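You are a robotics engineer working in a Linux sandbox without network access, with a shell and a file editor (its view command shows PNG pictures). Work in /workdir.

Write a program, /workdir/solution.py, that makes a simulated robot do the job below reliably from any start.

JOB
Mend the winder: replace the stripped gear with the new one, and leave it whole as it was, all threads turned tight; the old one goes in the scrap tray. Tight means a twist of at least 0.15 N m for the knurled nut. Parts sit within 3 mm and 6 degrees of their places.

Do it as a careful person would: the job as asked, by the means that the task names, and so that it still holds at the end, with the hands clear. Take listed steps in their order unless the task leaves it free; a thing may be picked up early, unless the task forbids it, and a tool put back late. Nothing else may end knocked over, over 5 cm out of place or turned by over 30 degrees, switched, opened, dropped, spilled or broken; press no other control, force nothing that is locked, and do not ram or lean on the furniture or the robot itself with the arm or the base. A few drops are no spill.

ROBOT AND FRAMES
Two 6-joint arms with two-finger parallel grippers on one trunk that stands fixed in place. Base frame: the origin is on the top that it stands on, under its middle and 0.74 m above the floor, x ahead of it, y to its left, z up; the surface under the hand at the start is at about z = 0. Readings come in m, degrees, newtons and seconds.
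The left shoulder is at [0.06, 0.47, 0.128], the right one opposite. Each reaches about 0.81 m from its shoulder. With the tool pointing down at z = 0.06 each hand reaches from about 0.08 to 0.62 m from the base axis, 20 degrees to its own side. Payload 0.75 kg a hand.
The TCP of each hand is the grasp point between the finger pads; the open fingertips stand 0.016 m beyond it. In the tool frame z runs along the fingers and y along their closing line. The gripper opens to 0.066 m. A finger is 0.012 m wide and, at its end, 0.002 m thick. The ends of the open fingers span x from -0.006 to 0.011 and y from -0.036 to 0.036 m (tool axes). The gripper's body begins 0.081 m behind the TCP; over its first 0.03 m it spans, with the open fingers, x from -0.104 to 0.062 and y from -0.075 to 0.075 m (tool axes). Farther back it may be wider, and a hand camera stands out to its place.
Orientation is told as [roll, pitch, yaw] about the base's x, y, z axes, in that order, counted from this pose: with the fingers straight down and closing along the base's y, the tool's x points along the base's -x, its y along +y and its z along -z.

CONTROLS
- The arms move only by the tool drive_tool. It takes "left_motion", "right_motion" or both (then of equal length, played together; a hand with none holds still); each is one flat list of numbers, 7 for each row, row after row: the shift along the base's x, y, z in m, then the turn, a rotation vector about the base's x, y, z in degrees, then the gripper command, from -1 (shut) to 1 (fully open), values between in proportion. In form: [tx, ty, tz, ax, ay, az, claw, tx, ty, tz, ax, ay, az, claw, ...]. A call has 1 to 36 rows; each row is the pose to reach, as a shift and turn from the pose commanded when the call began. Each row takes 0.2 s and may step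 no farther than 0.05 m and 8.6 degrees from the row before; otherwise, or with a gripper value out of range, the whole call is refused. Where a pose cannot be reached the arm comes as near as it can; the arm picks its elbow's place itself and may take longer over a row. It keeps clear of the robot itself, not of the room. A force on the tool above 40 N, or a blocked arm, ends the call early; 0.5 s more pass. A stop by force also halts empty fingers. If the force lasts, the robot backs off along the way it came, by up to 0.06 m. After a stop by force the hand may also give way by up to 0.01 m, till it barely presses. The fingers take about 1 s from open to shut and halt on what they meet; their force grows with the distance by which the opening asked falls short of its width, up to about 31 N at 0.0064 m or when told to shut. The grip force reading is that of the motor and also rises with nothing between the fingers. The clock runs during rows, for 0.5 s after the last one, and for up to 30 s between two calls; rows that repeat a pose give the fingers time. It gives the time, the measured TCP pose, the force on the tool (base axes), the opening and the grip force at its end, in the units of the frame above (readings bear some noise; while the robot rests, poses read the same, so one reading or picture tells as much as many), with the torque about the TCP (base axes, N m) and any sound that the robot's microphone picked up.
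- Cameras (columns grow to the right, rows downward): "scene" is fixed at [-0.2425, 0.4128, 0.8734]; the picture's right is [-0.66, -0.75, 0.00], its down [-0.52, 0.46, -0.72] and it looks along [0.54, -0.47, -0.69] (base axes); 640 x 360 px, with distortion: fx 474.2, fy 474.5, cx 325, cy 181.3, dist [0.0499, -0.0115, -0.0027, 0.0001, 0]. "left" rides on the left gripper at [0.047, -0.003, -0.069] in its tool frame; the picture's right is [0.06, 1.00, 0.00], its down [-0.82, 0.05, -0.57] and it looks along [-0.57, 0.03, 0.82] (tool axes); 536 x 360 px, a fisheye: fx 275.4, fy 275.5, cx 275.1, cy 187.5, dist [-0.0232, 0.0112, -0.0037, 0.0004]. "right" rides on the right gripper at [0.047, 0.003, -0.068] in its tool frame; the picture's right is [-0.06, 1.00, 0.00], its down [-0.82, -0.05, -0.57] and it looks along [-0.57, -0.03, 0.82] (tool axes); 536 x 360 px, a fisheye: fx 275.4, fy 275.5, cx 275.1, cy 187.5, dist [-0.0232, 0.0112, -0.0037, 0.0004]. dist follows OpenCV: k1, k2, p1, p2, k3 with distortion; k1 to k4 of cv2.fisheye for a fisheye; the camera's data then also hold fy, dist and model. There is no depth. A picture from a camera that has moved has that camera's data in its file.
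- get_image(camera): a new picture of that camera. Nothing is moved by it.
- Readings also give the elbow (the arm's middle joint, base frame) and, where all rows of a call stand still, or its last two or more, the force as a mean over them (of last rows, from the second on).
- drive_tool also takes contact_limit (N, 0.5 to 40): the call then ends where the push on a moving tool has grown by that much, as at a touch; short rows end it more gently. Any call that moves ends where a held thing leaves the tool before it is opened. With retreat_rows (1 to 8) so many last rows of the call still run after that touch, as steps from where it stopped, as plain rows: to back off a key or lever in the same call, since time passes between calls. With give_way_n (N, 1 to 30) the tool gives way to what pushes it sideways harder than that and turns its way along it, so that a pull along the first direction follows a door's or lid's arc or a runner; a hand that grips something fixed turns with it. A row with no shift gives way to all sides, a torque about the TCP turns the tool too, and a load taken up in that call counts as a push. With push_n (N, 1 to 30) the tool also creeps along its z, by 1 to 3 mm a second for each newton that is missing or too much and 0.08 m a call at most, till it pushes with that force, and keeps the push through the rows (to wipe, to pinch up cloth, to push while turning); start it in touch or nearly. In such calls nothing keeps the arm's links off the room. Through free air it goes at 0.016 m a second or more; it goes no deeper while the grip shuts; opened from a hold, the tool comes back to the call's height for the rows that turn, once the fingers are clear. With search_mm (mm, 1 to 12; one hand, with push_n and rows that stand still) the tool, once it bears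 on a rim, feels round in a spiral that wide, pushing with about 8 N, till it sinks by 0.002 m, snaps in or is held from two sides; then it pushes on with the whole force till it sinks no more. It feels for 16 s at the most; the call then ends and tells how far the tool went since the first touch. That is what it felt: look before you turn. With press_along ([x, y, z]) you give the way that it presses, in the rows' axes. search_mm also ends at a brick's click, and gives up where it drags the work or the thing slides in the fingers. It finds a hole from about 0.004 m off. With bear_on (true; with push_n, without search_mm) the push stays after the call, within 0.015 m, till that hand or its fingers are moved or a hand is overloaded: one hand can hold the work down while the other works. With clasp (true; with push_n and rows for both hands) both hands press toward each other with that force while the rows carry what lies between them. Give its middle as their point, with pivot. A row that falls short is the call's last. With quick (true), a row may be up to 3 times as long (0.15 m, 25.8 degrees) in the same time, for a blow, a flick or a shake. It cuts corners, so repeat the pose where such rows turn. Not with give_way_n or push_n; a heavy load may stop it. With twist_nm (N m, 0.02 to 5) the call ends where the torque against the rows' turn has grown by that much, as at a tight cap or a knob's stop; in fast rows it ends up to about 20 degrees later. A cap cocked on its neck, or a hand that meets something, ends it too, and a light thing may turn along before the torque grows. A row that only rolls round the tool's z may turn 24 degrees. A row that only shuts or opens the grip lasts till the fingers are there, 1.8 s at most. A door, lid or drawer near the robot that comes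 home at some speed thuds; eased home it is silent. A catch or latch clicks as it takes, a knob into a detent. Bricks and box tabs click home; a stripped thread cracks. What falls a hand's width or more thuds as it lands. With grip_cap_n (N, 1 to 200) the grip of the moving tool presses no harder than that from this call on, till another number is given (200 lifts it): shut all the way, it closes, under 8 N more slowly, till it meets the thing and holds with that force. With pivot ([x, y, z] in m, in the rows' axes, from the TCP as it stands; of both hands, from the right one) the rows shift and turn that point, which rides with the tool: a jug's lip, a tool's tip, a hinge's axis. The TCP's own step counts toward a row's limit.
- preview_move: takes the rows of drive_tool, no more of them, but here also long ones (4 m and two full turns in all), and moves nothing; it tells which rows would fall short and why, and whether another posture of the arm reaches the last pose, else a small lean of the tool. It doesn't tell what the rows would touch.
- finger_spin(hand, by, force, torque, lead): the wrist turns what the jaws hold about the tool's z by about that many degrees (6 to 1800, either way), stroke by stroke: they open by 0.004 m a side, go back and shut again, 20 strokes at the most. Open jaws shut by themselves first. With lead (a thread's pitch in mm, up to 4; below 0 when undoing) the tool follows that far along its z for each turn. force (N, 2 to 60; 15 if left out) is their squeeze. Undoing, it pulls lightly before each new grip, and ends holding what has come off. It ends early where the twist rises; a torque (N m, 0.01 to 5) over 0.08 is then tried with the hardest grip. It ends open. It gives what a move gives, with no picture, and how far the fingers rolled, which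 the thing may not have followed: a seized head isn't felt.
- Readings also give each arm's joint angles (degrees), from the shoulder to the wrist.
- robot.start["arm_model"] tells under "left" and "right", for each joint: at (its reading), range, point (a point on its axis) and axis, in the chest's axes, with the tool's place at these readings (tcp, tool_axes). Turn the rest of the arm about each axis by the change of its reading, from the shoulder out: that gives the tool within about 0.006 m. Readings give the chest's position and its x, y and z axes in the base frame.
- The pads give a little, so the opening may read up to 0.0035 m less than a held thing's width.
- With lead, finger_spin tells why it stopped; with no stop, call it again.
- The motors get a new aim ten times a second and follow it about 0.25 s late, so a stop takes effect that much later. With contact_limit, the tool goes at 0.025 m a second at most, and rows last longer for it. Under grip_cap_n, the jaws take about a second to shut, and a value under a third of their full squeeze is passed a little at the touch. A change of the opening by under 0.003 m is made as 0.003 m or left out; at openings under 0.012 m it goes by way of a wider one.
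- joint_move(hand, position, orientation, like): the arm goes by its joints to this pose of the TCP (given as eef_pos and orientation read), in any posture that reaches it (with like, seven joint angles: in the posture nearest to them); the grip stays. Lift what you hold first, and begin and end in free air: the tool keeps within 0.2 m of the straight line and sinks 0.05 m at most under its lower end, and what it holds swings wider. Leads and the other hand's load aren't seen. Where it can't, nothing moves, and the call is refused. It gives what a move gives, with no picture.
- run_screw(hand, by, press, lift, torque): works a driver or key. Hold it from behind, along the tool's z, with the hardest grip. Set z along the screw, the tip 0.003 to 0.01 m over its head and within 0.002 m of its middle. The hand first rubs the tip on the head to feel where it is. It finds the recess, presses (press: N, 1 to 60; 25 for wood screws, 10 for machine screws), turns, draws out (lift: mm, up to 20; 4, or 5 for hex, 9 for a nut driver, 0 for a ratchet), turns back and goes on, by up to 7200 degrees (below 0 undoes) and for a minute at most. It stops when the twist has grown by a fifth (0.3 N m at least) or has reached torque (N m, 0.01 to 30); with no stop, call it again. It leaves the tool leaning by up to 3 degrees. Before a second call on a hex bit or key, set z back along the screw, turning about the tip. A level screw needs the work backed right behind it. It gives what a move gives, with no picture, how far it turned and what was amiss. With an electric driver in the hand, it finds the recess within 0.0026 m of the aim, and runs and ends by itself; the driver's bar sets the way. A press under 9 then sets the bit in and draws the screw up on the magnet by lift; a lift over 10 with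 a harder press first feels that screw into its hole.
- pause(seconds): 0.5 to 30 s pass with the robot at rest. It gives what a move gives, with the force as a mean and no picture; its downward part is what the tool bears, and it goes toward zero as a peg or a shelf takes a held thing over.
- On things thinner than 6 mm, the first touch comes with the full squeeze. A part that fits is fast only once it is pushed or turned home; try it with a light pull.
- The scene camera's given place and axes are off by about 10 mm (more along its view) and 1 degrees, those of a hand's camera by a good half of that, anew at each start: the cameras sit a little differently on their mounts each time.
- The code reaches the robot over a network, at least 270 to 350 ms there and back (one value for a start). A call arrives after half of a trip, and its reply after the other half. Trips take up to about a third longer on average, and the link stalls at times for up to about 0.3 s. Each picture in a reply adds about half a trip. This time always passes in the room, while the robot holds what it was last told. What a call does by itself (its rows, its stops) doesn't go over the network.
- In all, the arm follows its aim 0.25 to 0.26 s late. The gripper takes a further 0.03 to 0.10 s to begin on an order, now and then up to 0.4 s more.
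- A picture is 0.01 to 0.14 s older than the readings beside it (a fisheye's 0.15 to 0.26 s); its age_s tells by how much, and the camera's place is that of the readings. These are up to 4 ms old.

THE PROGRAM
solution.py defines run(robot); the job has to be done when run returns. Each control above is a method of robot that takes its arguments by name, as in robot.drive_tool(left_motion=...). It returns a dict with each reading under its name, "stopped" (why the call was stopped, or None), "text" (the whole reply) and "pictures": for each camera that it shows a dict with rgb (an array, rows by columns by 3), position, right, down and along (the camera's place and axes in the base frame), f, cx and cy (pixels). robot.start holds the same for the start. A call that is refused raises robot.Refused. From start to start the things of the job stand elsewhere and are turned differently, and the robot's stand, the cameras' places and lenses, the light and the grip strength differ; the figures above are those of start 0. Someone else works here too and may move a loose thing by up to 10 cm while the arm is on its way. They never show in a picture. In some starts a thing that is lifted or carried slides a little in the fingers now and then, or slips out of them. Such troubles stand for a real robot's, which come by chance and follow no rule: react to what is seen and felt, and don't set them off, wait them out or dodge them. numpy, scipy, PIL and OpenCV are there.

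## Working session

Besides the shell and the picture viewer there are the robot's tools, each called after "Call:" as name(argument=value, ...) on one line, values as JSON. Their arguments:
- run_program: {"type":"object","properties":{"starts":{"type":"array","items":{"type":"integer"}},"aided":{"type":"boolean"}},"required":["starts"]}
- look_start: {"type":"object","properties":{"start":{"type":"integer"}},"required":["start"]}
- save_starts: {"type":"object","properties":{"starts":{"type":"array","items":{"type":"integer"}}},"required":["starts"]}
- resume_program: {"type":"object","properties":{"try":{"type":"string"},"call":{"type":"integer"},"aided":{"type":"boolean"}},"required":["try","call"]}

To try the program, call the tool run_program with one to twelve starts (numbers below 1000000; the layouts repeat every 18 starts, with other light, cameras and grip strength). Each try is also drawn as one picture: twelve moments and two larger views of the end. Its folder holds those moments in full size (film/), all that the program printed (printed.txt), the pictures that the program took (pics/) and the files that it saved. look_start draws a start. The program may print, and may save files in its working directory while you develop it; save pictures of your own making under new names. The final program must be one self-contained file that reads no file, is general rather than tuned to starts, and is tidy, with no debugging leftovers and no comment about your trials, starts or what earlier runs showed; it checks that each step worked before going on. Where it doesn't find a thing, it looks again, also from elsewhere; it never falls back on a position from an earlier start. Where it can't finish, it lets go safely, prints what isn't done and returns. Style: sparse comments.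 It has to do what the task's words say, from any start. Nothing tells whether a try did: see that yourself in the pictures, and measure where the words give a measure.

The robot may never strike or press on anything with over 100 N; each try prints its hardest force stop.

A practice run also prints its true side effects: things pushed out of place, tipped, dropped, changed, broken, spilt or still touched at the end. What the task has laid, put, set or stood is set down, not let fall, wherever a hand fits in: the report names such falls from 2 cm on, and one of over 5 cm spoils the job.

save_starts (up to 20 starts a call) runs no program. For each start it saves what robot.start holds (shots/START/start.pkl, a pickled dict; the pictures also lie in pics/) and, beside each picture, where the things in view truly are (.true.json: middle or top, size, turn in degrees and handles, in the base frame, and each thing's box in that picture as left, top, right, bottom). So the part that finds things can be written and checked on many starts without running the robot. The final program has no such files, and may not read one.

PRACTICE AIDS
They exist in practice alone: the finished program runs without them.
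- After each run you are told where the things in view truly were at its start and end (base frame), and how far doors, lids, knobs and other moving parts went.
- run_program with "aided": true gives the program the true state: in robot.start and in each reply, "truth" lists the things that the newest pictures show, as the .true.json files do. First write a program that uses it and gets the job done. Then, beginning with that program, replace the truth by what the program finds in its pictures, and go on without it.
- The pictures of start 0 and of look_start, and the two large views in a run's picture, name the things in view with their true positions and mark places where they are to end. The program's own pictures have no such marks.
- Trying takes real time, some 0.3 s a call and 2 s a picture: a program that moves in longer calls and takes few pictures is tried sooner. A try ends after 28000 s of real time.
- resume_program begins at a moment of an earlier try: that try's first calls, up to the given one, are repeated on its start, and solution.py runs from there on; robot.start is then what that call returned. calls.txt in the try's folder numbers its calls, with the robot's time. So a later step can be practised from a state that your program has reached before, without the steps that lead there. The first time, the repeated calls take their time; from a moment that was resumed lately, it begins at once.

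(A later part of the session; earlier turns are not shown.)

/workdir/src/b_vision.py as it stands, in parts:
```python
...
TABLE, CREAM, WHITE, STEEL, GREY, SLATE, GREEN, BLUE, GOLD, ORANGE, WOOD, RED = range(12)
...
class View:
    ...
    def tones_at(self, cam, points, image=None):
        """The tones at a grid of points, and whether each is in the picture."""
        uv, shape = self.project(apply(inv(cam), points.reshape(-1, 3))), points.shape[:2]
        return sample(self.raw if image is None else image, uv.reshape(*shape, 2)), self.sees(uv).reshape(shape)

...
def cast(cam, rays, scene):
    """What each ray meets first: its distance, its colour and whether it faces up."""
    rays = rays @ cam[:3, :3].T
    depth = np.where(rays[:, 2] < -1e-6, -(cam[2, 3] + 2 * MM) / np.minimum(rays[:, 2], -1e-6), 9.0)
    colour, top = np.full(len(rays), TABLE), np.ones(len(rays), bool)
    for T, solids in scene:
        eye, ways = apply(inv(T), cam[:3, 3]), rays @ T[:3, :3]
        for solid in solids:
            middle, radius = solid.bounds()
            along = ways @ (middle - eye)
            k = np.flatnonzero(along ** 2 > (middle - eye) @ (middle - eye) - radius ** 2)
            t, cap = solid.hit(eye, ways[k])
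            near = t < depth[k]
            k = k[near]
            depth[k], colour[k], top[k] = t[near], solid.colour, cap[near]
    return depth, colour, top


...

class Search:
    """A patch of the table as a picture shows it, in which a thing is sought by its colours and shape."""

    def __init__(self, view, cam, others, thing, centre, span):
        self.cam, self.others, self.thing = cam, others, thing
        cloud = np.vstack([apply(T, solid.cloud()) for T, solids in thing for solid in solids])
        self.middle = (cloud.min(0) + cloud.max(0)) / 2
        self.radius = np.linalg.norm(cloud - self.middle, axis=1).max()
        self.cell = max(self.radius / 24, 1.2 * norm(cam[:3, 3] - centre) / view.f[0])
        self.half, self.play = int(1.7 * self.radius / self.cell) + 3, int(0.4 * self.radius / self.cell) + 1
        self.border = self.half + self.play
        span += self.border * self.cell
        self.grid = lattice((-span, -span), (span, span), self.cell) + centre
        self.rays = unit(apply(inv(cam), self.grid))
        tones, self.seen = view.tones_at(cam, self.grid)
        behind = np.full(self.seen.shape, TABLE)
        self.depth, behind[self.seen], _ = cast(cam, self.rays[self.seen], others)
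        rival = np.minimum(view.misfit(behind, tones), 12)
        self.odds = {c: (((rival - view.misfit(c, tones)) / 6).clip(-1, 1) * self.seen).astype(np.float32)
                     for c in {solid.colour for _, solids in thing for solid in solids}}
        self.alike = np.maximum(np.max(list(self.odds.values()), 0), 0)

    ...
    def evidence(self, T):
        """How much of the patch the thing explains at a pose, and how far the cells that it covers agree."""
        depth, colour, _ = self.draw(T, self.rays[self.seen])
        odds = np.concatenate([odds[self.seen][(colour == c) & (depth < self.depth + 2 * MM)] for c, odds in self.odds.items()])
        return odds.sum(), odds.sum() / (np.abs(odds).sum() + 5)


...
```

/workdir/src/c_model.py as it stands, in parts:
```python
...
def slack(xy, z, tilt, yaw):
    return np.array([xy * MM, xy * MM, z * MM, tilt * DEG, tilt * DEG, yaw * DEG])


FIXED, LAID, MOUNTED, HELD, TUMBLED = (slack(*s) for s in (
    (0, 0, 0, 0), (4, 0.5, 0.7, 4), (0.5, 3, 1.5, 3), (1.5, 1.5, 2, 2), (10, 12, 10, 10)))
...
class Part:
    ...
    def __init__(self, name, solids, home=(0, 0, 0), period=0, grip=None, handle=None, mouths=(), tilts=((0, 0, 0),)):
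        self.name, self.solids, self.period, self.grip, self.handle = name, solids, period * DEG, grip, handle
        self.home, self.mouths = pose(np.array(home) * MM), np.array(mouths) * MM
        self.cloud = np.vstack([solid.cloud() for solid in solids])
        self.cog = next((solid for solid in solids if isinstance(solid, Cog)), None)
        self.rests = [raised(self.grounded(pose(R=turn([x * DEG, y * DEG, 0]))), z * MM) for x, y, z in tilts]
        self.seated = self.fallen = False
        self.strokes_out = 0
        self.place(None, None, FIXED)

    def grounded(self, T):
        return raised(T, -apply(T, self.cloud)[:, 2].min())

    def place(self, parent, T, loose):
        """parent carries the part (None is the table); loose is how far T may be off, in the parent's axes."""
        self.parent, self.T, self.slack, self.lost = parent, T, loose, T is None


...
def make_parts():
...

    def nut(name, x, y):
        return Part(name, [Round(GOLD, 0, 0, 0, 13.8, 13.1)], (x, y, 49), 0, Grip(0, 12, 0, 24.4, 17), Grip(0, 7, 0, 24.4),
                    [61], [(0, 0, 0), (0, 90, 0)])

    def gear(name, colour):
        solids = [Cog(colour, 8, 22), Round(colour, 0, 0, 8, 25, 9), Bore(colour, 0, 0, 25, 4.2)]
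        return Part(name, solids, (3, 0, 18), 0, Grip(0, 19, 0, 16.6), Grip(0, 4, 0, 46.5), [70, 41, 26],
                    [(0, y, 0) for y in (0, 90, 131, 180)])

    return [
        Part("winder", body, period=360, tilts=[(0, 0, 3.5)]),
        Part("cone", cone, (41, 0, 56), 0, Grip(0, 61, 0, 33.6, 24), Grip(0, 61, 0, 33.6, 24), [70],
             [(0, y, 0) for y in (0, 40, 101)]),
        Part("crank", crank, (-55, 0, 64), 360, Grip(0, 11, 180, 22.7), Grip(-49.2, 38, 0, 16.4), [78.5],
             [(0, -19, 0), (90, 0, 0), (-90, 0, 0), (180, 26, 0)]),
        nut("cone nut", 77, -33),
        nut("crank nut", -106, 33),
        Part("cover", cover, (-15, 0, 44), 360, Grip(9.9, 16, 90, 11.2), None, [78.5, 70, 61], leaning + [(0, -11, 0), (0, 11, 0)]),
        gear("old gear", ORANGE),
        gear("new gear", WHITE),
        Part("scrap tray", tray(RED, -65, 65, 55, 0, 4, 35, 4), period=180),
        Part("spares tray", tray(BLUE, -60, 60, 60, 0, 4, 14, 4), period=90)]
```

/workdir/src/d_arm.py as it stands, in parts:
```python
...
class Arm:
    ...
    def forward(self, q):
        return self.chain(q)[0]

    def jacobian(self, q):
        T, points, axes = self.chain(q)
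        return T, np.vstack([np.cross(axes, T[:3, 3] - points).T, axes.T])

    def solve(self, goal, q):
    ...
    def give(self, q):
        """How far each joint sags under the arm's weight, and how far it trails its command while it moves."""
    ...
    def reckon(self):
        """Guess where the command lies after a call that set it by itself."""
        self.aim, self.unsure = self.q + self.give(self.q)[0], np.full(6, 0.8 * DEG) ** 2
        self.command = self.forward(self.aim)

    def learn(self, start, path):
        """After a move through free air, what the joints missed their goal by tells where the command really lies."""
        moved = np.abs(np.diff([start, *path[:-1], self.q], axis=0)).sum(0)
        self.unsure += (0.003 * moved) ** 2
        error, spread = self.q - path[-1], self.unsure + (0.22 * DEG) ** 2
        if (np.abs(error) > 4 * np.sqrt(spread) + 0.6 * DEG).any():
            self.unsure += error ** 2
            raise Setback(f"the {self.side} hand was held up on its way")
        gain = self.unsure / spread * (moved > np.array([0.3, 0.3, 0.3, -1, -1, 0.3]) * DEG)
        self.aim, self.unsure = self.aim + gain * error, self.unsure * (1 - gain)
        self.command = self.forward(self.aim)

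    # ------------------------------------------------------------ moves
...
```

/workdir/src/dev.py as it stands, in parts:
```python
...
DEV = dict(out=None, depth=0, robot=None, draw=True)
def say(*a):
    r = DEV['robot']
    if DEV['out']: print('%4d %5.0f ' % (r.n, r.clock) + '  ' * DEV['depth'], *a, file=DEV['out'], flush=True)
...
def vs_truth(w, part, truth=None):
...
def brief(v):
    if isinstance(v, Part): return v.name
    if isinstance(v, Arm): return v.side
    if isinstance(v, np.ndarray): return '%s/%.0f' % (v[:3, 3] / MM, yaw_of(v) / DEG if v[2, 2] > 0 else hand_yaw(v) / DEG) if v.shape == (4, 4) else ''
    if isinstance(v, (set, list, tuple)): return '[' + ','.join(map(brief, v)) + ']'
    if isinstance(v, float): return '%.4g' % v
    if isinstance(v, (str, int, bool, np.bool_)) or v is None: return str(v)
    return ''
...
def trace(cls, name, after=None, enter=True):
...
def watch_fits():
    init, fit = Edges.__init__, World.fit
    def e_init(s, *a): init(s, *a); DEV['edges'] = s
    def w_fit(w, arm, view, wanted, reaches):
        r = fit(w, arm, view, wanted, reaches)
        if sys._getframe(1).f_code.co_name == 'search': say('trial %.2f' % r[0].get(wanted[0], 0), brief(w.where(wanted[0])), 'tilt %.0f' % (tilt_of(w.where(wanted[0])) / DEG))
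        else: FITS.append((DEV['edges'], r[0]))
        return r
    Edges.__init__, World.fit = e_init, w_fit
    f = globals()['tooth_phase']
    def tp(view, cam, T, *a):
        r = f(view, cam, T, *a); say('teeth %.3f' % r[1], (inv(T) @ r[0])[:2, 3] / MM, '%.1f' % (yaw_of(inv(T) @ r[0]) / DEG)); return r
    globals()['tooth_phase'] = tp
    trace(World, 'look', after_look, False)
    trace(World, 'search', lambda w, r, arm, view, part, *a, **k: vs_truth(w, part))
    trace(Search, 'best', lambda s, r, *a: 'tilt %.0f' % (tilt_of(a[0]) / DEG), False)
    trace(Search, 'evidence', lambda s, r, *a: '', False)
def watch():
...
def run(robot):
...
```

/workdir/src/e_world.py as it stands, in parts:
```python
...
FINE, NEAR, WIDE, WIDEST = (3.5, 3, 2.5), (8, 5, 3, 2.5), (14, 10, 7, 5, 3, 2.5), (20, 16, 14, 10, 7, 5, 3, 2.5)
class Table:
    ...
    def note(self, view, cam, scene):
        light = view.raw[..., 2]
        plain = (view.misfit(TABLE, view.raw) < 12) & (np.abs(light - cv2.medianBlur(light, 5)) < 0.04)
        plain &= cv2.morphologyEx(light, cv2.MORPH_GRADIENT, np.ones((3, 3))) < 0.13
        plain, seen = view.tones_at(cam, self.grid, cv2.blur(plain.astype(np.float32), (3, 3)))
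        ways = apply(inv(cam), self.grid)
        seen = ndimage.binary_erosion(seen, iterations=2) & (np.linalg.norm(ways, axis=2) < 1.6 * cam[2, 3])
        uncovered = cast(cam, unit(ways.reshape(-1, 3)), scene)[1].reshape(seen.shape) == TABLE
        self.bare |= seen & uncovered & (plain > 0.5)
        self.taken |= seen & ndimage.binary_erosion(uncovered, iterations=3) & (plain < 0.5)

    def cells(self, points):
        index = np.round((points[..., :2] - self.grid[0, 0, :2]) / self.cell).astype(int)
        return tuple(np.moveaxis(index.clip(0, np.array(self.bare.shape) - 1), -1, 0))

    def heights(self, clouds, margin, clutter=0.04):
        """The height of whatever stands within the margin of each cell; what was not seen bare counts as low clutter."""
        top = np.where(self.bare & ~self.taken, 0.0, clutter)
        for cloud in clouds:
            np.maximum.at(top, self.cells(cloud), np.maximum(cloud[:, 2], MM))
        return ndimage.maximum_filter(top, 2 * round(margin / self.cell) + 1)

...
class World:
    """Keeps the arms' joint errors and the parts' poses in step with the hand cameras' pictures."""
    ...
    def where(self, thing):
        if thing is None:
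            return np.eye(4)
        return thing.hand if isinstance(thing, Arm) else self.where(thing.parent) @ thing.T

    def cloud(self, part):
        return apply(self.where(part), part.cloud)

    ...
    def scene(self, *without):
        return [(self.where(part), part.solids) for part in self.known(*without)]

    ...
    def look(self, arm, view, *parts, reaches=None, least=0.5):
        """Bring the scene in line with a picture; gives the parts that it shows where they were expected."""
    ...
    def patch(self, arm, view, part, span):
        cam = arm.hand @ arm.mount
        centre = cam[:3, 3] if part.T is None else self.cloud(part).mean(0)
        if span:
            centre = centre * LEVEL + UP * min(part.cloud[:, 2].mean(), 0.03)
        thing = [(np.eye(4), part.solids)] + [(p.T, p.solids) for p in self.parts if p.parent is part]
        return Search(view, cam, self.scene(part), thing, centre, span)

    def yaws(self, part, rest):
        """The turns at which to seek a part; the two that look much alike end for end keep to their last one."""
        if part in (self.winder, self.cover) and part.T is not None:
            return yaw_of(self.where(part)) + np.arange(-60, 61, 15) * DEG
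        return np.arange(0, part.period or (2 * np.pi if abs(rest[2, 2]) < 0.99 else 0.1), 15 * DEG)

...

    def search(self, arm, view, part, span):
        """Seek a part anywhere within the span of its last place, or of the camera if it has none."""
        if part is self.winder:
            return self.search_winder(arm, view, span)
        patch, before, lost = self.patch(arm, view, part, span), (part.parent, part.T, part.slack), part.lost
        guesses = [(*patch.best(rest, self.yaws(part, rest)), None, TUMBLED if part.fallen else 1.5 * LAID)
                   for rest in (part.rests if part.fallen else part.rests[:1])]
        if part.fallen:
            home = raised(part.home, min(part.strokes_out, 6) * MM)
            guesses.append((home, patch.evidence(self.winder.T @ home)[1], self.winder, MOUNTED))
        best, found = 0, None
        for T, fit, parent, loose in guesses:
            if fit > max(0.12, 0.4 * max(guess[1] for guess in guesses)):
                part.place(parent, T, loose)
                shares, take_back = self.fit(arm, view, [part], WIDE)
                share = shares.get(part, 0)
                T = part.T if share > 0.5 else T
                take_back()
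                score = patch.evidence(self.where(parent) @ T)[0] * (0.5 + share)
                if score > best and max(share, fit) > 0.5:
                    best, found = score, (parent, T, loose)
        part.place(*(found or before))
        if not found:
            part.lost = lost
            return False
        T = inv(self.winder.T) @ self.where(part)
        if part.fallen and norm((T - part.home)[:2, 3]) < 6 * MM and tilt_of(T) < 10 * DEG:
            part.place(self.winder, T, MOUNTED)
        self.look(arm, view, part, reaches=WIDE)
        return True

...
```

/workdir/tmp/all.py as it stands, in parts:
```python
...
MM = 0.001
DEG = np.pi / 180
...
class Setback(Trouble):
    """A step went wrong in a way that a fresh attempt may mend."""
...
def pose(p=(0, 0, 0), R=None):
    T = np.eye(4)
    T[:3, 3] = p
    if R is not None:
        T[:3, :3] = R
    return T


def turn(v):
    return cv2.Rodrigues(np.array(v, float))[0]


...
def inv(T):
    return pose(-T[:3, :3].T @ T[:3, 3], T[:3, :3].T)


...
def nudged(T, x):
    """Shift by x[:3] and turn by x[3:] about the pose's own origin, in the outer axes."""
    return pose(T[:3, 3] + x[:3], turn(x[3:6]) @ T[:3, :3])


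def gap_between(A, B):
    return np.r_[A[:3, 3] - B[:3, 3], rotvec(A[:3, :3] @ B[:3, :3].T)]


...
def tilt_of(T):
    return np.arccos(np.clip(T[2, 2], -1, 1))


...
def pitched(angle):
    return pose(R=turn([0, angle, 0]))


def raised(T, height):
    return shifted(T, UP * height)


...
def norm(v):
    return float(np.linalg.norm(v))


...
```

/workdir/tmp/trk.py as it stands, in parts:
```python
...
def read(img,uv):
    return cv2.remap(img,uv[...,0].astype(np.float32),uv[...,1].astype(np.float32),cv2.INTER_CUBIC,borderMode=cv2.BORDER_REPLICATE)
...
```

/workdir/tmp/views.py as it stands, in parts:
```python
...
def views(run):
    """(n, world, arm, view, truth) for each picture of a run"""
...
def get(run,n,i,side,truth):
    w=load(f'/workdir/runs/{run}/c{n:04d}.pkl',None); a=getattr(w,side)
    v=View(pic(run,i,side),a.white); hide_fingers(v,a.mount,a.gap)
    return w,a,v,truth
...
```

```bash
cd /workdir && cat > tmp/ed.py <<'E'
def sub(f,*pairs):
    p='/workdir/src/'+f;s=open(p).read()
    for a,b in zip(pairs[::2],pairs[1::2]):
        assert s.count(a)==1,(f,s.count(a),a[:70]);s=s.replace(a,b)
    open(p,'w').write(s)
E
PYTHONPATH=$PYTHONPATH:tmp python - <<'E'
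from ed import sub
sub('d_arm.py','''        self.aim, self.unsure = self.q + self.give(self.q)[0], np.full(6, 0.8 * DEG) ** 2
        self.command = self.forward(self.aim)
''','''        self.aim, self.unsure = self.q + self.give(self.q)[0], np.diag(slack(4, 6, 0.8, 0.8) ** 2)
        self.command = self.forward(self.aim)
''','''        """After a move through free air, what the joints missed their goal by tells where the command really lies."""
        moved = np.abs(np.diff([start, *path[:-1], self.q], axis=0)).sum(0)
        self.unsure += (0.003 * moved) ** 2
        error, spread = self.q - path[-1], self.unsure + (0.22 * DEG) ** 2
        if (np.abs(error) > 4 * np.sqrt(spread) + 0.6 * DEG).any():
            self.unsure += error ** 2
            raise Setback(f"the {self.side} hand was held up on its way")
        gain = self.unsure / spread * (moved > np.array([0.3, 0.3, 0.3, -1, -1, 0.3]) * DEG)
        self.aim, self.unsure = self.aim + gain * error, self.unsure * (1 - gain)
        self.command = self.forward(self.aim)
''','''        """After a move through free air, what the hand missed its goal by tells where the command really lies."""
        moved = np.abs(np.diff([start, *path[:-1], self.q], axis=0)).sum(0)
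        T, J = self.jacobian(self.q)
        self.unsure = self.unsure + (J * (0.003 * moved) ** 2) @ J.T
        error = gap_between(T, self.forward(path[-1]))
        if (np.abs(error) > 2 * np.sqrt(np.diag(self.unsure)) + slack(8, 10, 3, 4)).any():
            self.unsure = self.unsure + np.diag(slack(3, 4, 0.6, 0.6) ** 2)
            raise Setback(f"the {self.side} hand was held up on its way")
        sticking = np.where(moved > np.array([0.3, 0.3, 0.3, -1, -1, 0.3]) * DEG, 0.22 * DEG, 2 * DEG)
        gain = self.unsure @ np.linalg.inv(self.unsure + (J * sticking ** 2) @ J.T + np.diag(slack(0.5, 0.5, 0.1, 0.1) ** 2))
        self.command, self.unsure = nudged(self.command, gain @ error), self.unsure - gain @ self.unsure
        self.aim = self.solve(self.command, self.aim)
''')
sub('b_vision.py','''t[near], solid.colour, cap[near]''','''t[near], solid.colour, cap[near] & (abs(T[2, 2]) > 0.7)''',
'''class Search:
    """A patch of the table as a picture shows it, in which a thing is sought by its colours and shape."""

    def __init__(self, view, cam, others, thing, centre, span):
''','''def toothed_discs(light, cell, cog):
    """The cells of a top view that lie within a ring of the cog's teeth."""
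    n = int(1.2 * cog.tip / cell)
    x, y = np.mgrid[-n:n + 1, -n:n + 1] * cell
    ring = np.exp(1j * cog.teeth * np.arctan2(y, x) - (np.hypot(x, y) / MM - cog.teeth) ** 2 / 4)
    fine = ((light - cv2.blur(light, (5, 5))) / 0.05).clip(-1, 1)
    match = np.hypot(cv2.filter2D(fine, -1, ring.real), cv2.filter2D(fine, -1, ring.imag)) / np.abs(ring).sum()
    middles = (match > 0.19) & (match == ndimage.maximum_filter(match, n))
    return middles.any() & (ndimage.distance_transform_edt(~middles) * cell < cog.tip)


class Search:
    """A patch of the table as a picture shows it, in which a thing is sought by its colours and shape."""

    def __init__(self, view, cam, others, thing, centre, span, likely=None):
''','''        tones, self.seen = view.tones_at(cam, self.grid)
        behind = np.full(self.seen.shape, TABLE)
''','''        tones, self.seen = view.tones_at(cam, self.grid)
        if likely:
            self.seen &= likely(self.grid)
        behind = np.full(self.seen.shape, TABLE)
''','''        self.alike = np.maximum(''','''        for cog in (solid for _, solids in thing for solid in solids if isinstance(solid, Cog)):
            odds = self.odds[cog.colour]
            odds[toothed_discs(tones[..., 2], self.cell, cog) & self.seen & (odds > -0.7)] = 1
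        self.alike = np.maximum(''')
sub('c_model.py','''[(0, y, 0) for y in (0, 90, 131, 180)])''','''[(0, y, 0) for y in (0, 131, 180)])''',
'''[(0, y, 0) for y in (0, 40, 101)]),''','''[(0, y, 0) for y in (0, 40, 70, 101, 130, 180)]),''',
'''[(0, -19, 0), (90, 0, 0), (-90, 0, 0), (180, 26, 0)]),''','''[(0, -19, 0), (180, 26, 0), *any_way]),''',
'''[(0, 0, 0), (0, 90, 0)])''','''[(0, y, 0) for y in (0, 45, 90)])''',
'''
    def nut(name''','''    any_way = [(x, y, 0) for y, step in ((0, 45), (-45, 60), (45, 60), (-90, 360), (90, 360)) for x in range(0, 360, step)]

    def nut(name''',
'''self.grounded(pose(R=turn([x * DEG, y * DEG, 0]))), z * MM)''','''self.grounded(pose(R=turn([x * DEG, 0, 0])) @ pitched(y * DEG)), z * MM)''')
sub('e_world.py','''        self.taken |= seen & ndimage.binary_erosion(uncovered, iterations=3) & (plain < 0.5)
''','''        self.taken = (self.taken | seen & (plain < 0.5)) & ndimage.binary_erosion(uncovered, iterations=3, border_value=1)
''','''    def heights(self''','''    def may_hold(self, points):
        """Where a fallen part is worth seeking: off the trunk's foot and the clutter."""
        clutter = ndimage.binary_closing(ndimage.binary_opening(self.taken), iterations=4)
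        return ~clutter[self.cells(points)] & (np.hypot(points[..., 0], points[..., 1]) > 0.07) & (points[..., 0] > 0)

    def heights(self''',
'''self.scene(part), thing, centre, span)''','''self.scene(part), thing, centre, span, self.table.may_hold if part.fallen else None)''',
'''        guesses = [(*patch.best(rest, self.yaws(part, rest)), None, TUMBLED if part.fallen else 1.5 * LAID)
                   for rest in (part.rests if part.fallen else part.rests[:1])]
        if part.fallen:
            home = raised(part.home, min(part.strokes_out, 6) * MM)
            guesses.append((home, patch.evidence(self.winder.T @ home)[1], self.winder, MOUNTED))
        best, found = 0, None
        for T, fit, parent, loose in guesses:
            if fit > max(0.12, 0.4 * max(guess[1] for guess in guesses)):
                part.place(parent, T, loose)
                shares, take_back = self.fit(arm, view, [part], WIDE)
                share = shares.get(part, 0)
                T = part.T if share > 0.5 else T
                take_back()
                score = patch.evidence(self.where(parent) @ T)[0] * (0.5 + share)
                if score > best and max(share, fit) > 0.5:
                    best, found = score, (parent, T, loose)
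''','''        guesses = [(*patch.best(rest, self.yaws(part, rest)), None, TUMBLED if part.fallen else 1.5 * LAID)
                   for rest in (part.rests if part.fallen else part.rests[:1])]
        if part.fallen:
            home = raised(part.home, min(part.strokes_out, 6) * MM)
            guesses.append((home, patch.evidence(self.winder.T @ home)[1], self.winder, MOUNTED))
        guesses = [guess for guess in guesses if guess[1] > 0.12]
        guesses.sort(key=lambda guess: -guess[1] * patch.evidence(self.where(guess[2]) @ guess[0])[0])
        best, found = 0, None
        for T, fit, parent, loose in guesses[:8]:
            part.place(parent, T, loose)
            share = self.trial(arm, view, part)
            if share < 0.5:
                part.T = T
            explained, agreed = patch.evidence(self.where(part))
            score = explained * (0.3 + share) * (1.15 if tilt_of(part.T) < 10 * DEG else 1)
            if score > best and share + agreed > 1.15:
                best, found = score, (parent, part.T, loose)
''','''    def search(self, arm''','''    def trial(self, arm, view, part):
        """Fit a guessed pose of a part alone, the first time from afar; gives its share of edges found."""
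        for reaches in (WIDE, NEAR):
            shares, take_back = self.fit(arm, view, [part], reaches)
            T = part.T
            take_back()
            part.T = T
        return shares.get(part, 0)

    def search(self, arm''')
sub('dev.py',"== 'search': say('trial %.2f' % r[0].get(wanted[0], 0), brief(w.where(wanted[0])), 'tilt %.0f' % (tilt_of(w.where(wanted[0])) / DEG))\n        else:","!= 'trial':",
"    trace(Search, 'best', lambda s, r, *a: 'tilt %.0f' % (tilt_of(a[0]) / DEG), False)\n","    trace(World, 'trial', lambda w, r, arm, view, part: vs_truth(w, part).split('|')[-1], False)\n",
"    trace(Search, 'evidence', lambda s, r, *a: '', False)","    trace(Search, 'evidence', lambda s, r, *a: '%.0f %.2f' % r, False)")
E
cat > tmp/refind.py <<'E'
"""re-runs the searches of runs with the present code"""
from views import *
import re,time
fresh={p.name:p for p in make_parts()}
class R0: n=0;clock=0;truth=None;winder=None
DEV['robot']=R0;os.chdir('/tmp');DEV['draw']=False
if os.environ.get('V'): DEV['out']=sys.stdout;watch_fits()
last={};tr=World.trial;ev=Search.evidence
def evid(s,T):
    last['ev']=r=ev(s,T);last['patch']=s;return r
Search.evidence=evid
for arg in sys.argv[1:]:
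    run,*ns=arg.split(':');V=views(run);out=[]
    for m in re.finditer(r'^ *(\d+) +\d+ +search (left|right) ([a-z ]+) (0\.\d+)$',open(f'/workdir/runs/{run}/dev.txt').read(),re.M):
        n=int(m[1])
        if n<11 or (ns and str(n) not in ns): continue
        w,a,v,truth=get(*V[n]);R0.n=n;R0.truth=truth;R0.winder=None
        for p in w.parts: p.rests=fresh[p.name].rests
        w.table.taken[w.table.heights([w.cloud(w.spares)],0.015,0)>0]=False
        part=next(p for p in w.parts if p.name==m[3]);w.look(a,v);t=time.time();ok=w.search(a,v,part,float(m[4]))
        s='-'
        if ok:
            e=vs_truth(w,part,truth);tt=re.search(r'tilt (\d+) \| err \[(.*)\] yaw .* tilt (.*)',e)
            s='%.0fmm/%s:%.0f,s%.2f,a%.2f'%(norm(np.array(tt[2].split(),float)),tt[1],float(tt[3]),tr(w,a,v,part),ev(last['patch'],w.where(part))[1]) if tt else '?'
        out.append('%d(%s,%.0fs):%s'%(n,m[4][1:],time.time()-t,s))
    print(run[4:],' '.join(out),flush=True)
E
export PYTHONPATH=$PYTHONPATH:tmp; (python tmp/refind.py 016_start22 016_start18 016_start19 > /tmp/o1 2>&1 &  python tmp/refind.py 016_start20 016_start21 016_start23 016_start24 016_start26 016_start27:27:29:32:34:42:45 016_start29:28:30:33:35 016_start30:28:30:33:49 > /tmp/o2 2>&1; wait); cat /tmp/o1 /tmp/o2 | cut -c1-1500
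```

```text
start22 44(.2,4s):4mm/90:90,s0.96,a0.91 46(.03,4s):- 48(.03,4s):5mm/90:91,s0.86,a0.94 51(.2,5s):3mm/90:91,s0.97,a0.97 53(.03,4s):4mm/90:38,s0.73,a0.90 55(.03,4s):5mm/90:91,s0.85,a0.95 57(.2,5s):7mm/90:91,s0.96,a0.91 59(.03,5s):- 61(.03,5s):7mm/90:93,s0.78,a0.94 63(.45,9s):22mm/90:95,s0.65,a0.92 65(.03,4s):- 67(.03,5s):6mm/90:91,s0.90,a0.94 70(.12,4s):2mm/90:92,s0.65,a0.91 103(.12,4s):2mm/90:92,s0.80,a0.95 109(.2,4s):3mm/90:90,s0.95,a0.89 115(.2,5s):2mm/90:89,s0.95,a0.93 117(.2,5s):3mm/90:91,s0.86,a0.92 120(.2,5s):10mm/90:92,s0.85,a0.95 122(.45,10s):7mm/90:94,s0.88,a0.89 124(.03,4s):- 126(.03,4s):4mm/90:91,s0.81,a0.92 128(.45,9s):431mm/90:44,s0.68,a0.91 130(.03,5s):- 132(.03,6s):406mm/90:149,s0.67,a0.60 134(.45,16s):30mm/90:82,s0.86,a0.80 136(.03,7s):4mm/90:91,s0.91,a0.96 138(.03,6s):7mm/90:92,s0.91,a0.92 140(.12,6s):5mm/90:92,s0.75,a0.91 161(.2,7s):6mm/19:19,s0.94,a0.98 163(.03,6s):3mm/19:16,s0.89,a0.98
start18 29(.2,2s):2mm/102:104,s0.90,a0.99 31(.03,2s):2mm/102:100,s0.69,a0.99 53(.12,2s):2mm/102:103,s0.51,a0.99 69(.2,2s):2mm/0:1,s0.72,a0.99 71(.03,2s):1mm/0:1,s0.79,a0.99
start19 30(.2,2s):3mm/102:104,s0.95,a0.99 32(.03,2s):1mm/102:99,s0.87,a0.99 52(.2,2s):2mm/0:1,s0.82,a0.99 54(.03,2s):1mm/0:2,s0.80,a0.91
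start20 28(.2,2s):1mm/0:1,s0.78,a0.99 30(.03,1s):1mm/0:2,s0.80,a0.99
Traceback (most recent call last):
  File "/workdir/tmp/refind.py", line 19, in <module>
    w.table.taken[w.table.heights([w.cloud(w.spares)],0.015,0)>0]=False
                                   ~~~~~~~^^^^^^^^^^
  File "/workdir/tmp/all.py", line 1034, in cloud
    return apply(self.where(part), part.cloud)
                 ~~~~~~~~~~^^^^^^
  File "/workdir/tmp/all.py", line 1031, in where
    return thing.hand if isinstance(thing, Arm) else self.where(thing.parent) @ thing.T
                                                     ~~~~~~~~~~~~~~~~~~~~~~~~~^~~~~~~~~
ValueError: matmul: Input operand 1 does not have enough dimensions (has 0, gufunc core with signature (n?,k),(k,m?)->(n?,m?) requires 1)
```

```bash
cd /workdir; ls; wc -l src/*.py; cat build.sh mk.sh; ls tmp | head -100
```

```text
__pycache__
build.sh
mk.sh
pics
runs
shots
solution.py
src
start0
tmp
  249 src/a_geom.py
  356 src/b_vision.py
   90 src/c_model.py
  262 src/d_arm.py
  163 src/dev.py
  283 src/e_world.py
  126 src/f_plan.py
  398 src/g_job.py
   13 src/h_run.py
 1940 total
#!/bin/bash
# build.sh extra-files... : joins the sources into solution.py
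cd /workdir; cat src/[a-z]_*.py "$@" > solution.py
#!/bin/bash
# mk.sh 'python line' : dev build
cd /workdir; echo "$1" > tmp/cfg.py; ./build.sh src/dev.py tmp/cfg.py; python -m py_compile solution.py && echo built
a.png
all.py
allstates.sh
b
b.png
bare.py
bund.py
cfg.py
colstat.py
crop.py
dl.py
drop.py
ed.py
ev.sh
f19.png
f2.png
f21.png
f22.png
fing.py
fr.npy
fr.py
fr2.py
fr3.py
fr4.py
fr5.py
fr6.py
geo1.pkl
geo1.py
geo2.pkl
geo2.py
jl.py
k.py
kin.py
lay.png
lay.py
lib.py
ls.py
m0.png
m1.png
m2.png
mock
mock.py
mockall.sh
mockmap.py
mont.py
mount10.pkl
mv.py
old
oldw.py
refind.py
replay.py
s0172.jpg
s0178.jpg
s0180.jpg
s0185.jpg
s0187.jpg
s0189.jpg
s0191.jpg
s0195.jpg
s0199.jpg
s0204.jpg
s0213.jpg
s0264.jpg
s0266.jpg
scene1.py
sid.pkl
sid.py
sid2.py
src_old
src_old2
state
t.py
t1.py
t2.py
t3.py
t4.py
t5.py
trk.py
views.py
w.pkl
wm.py
x.py
x2.py
```

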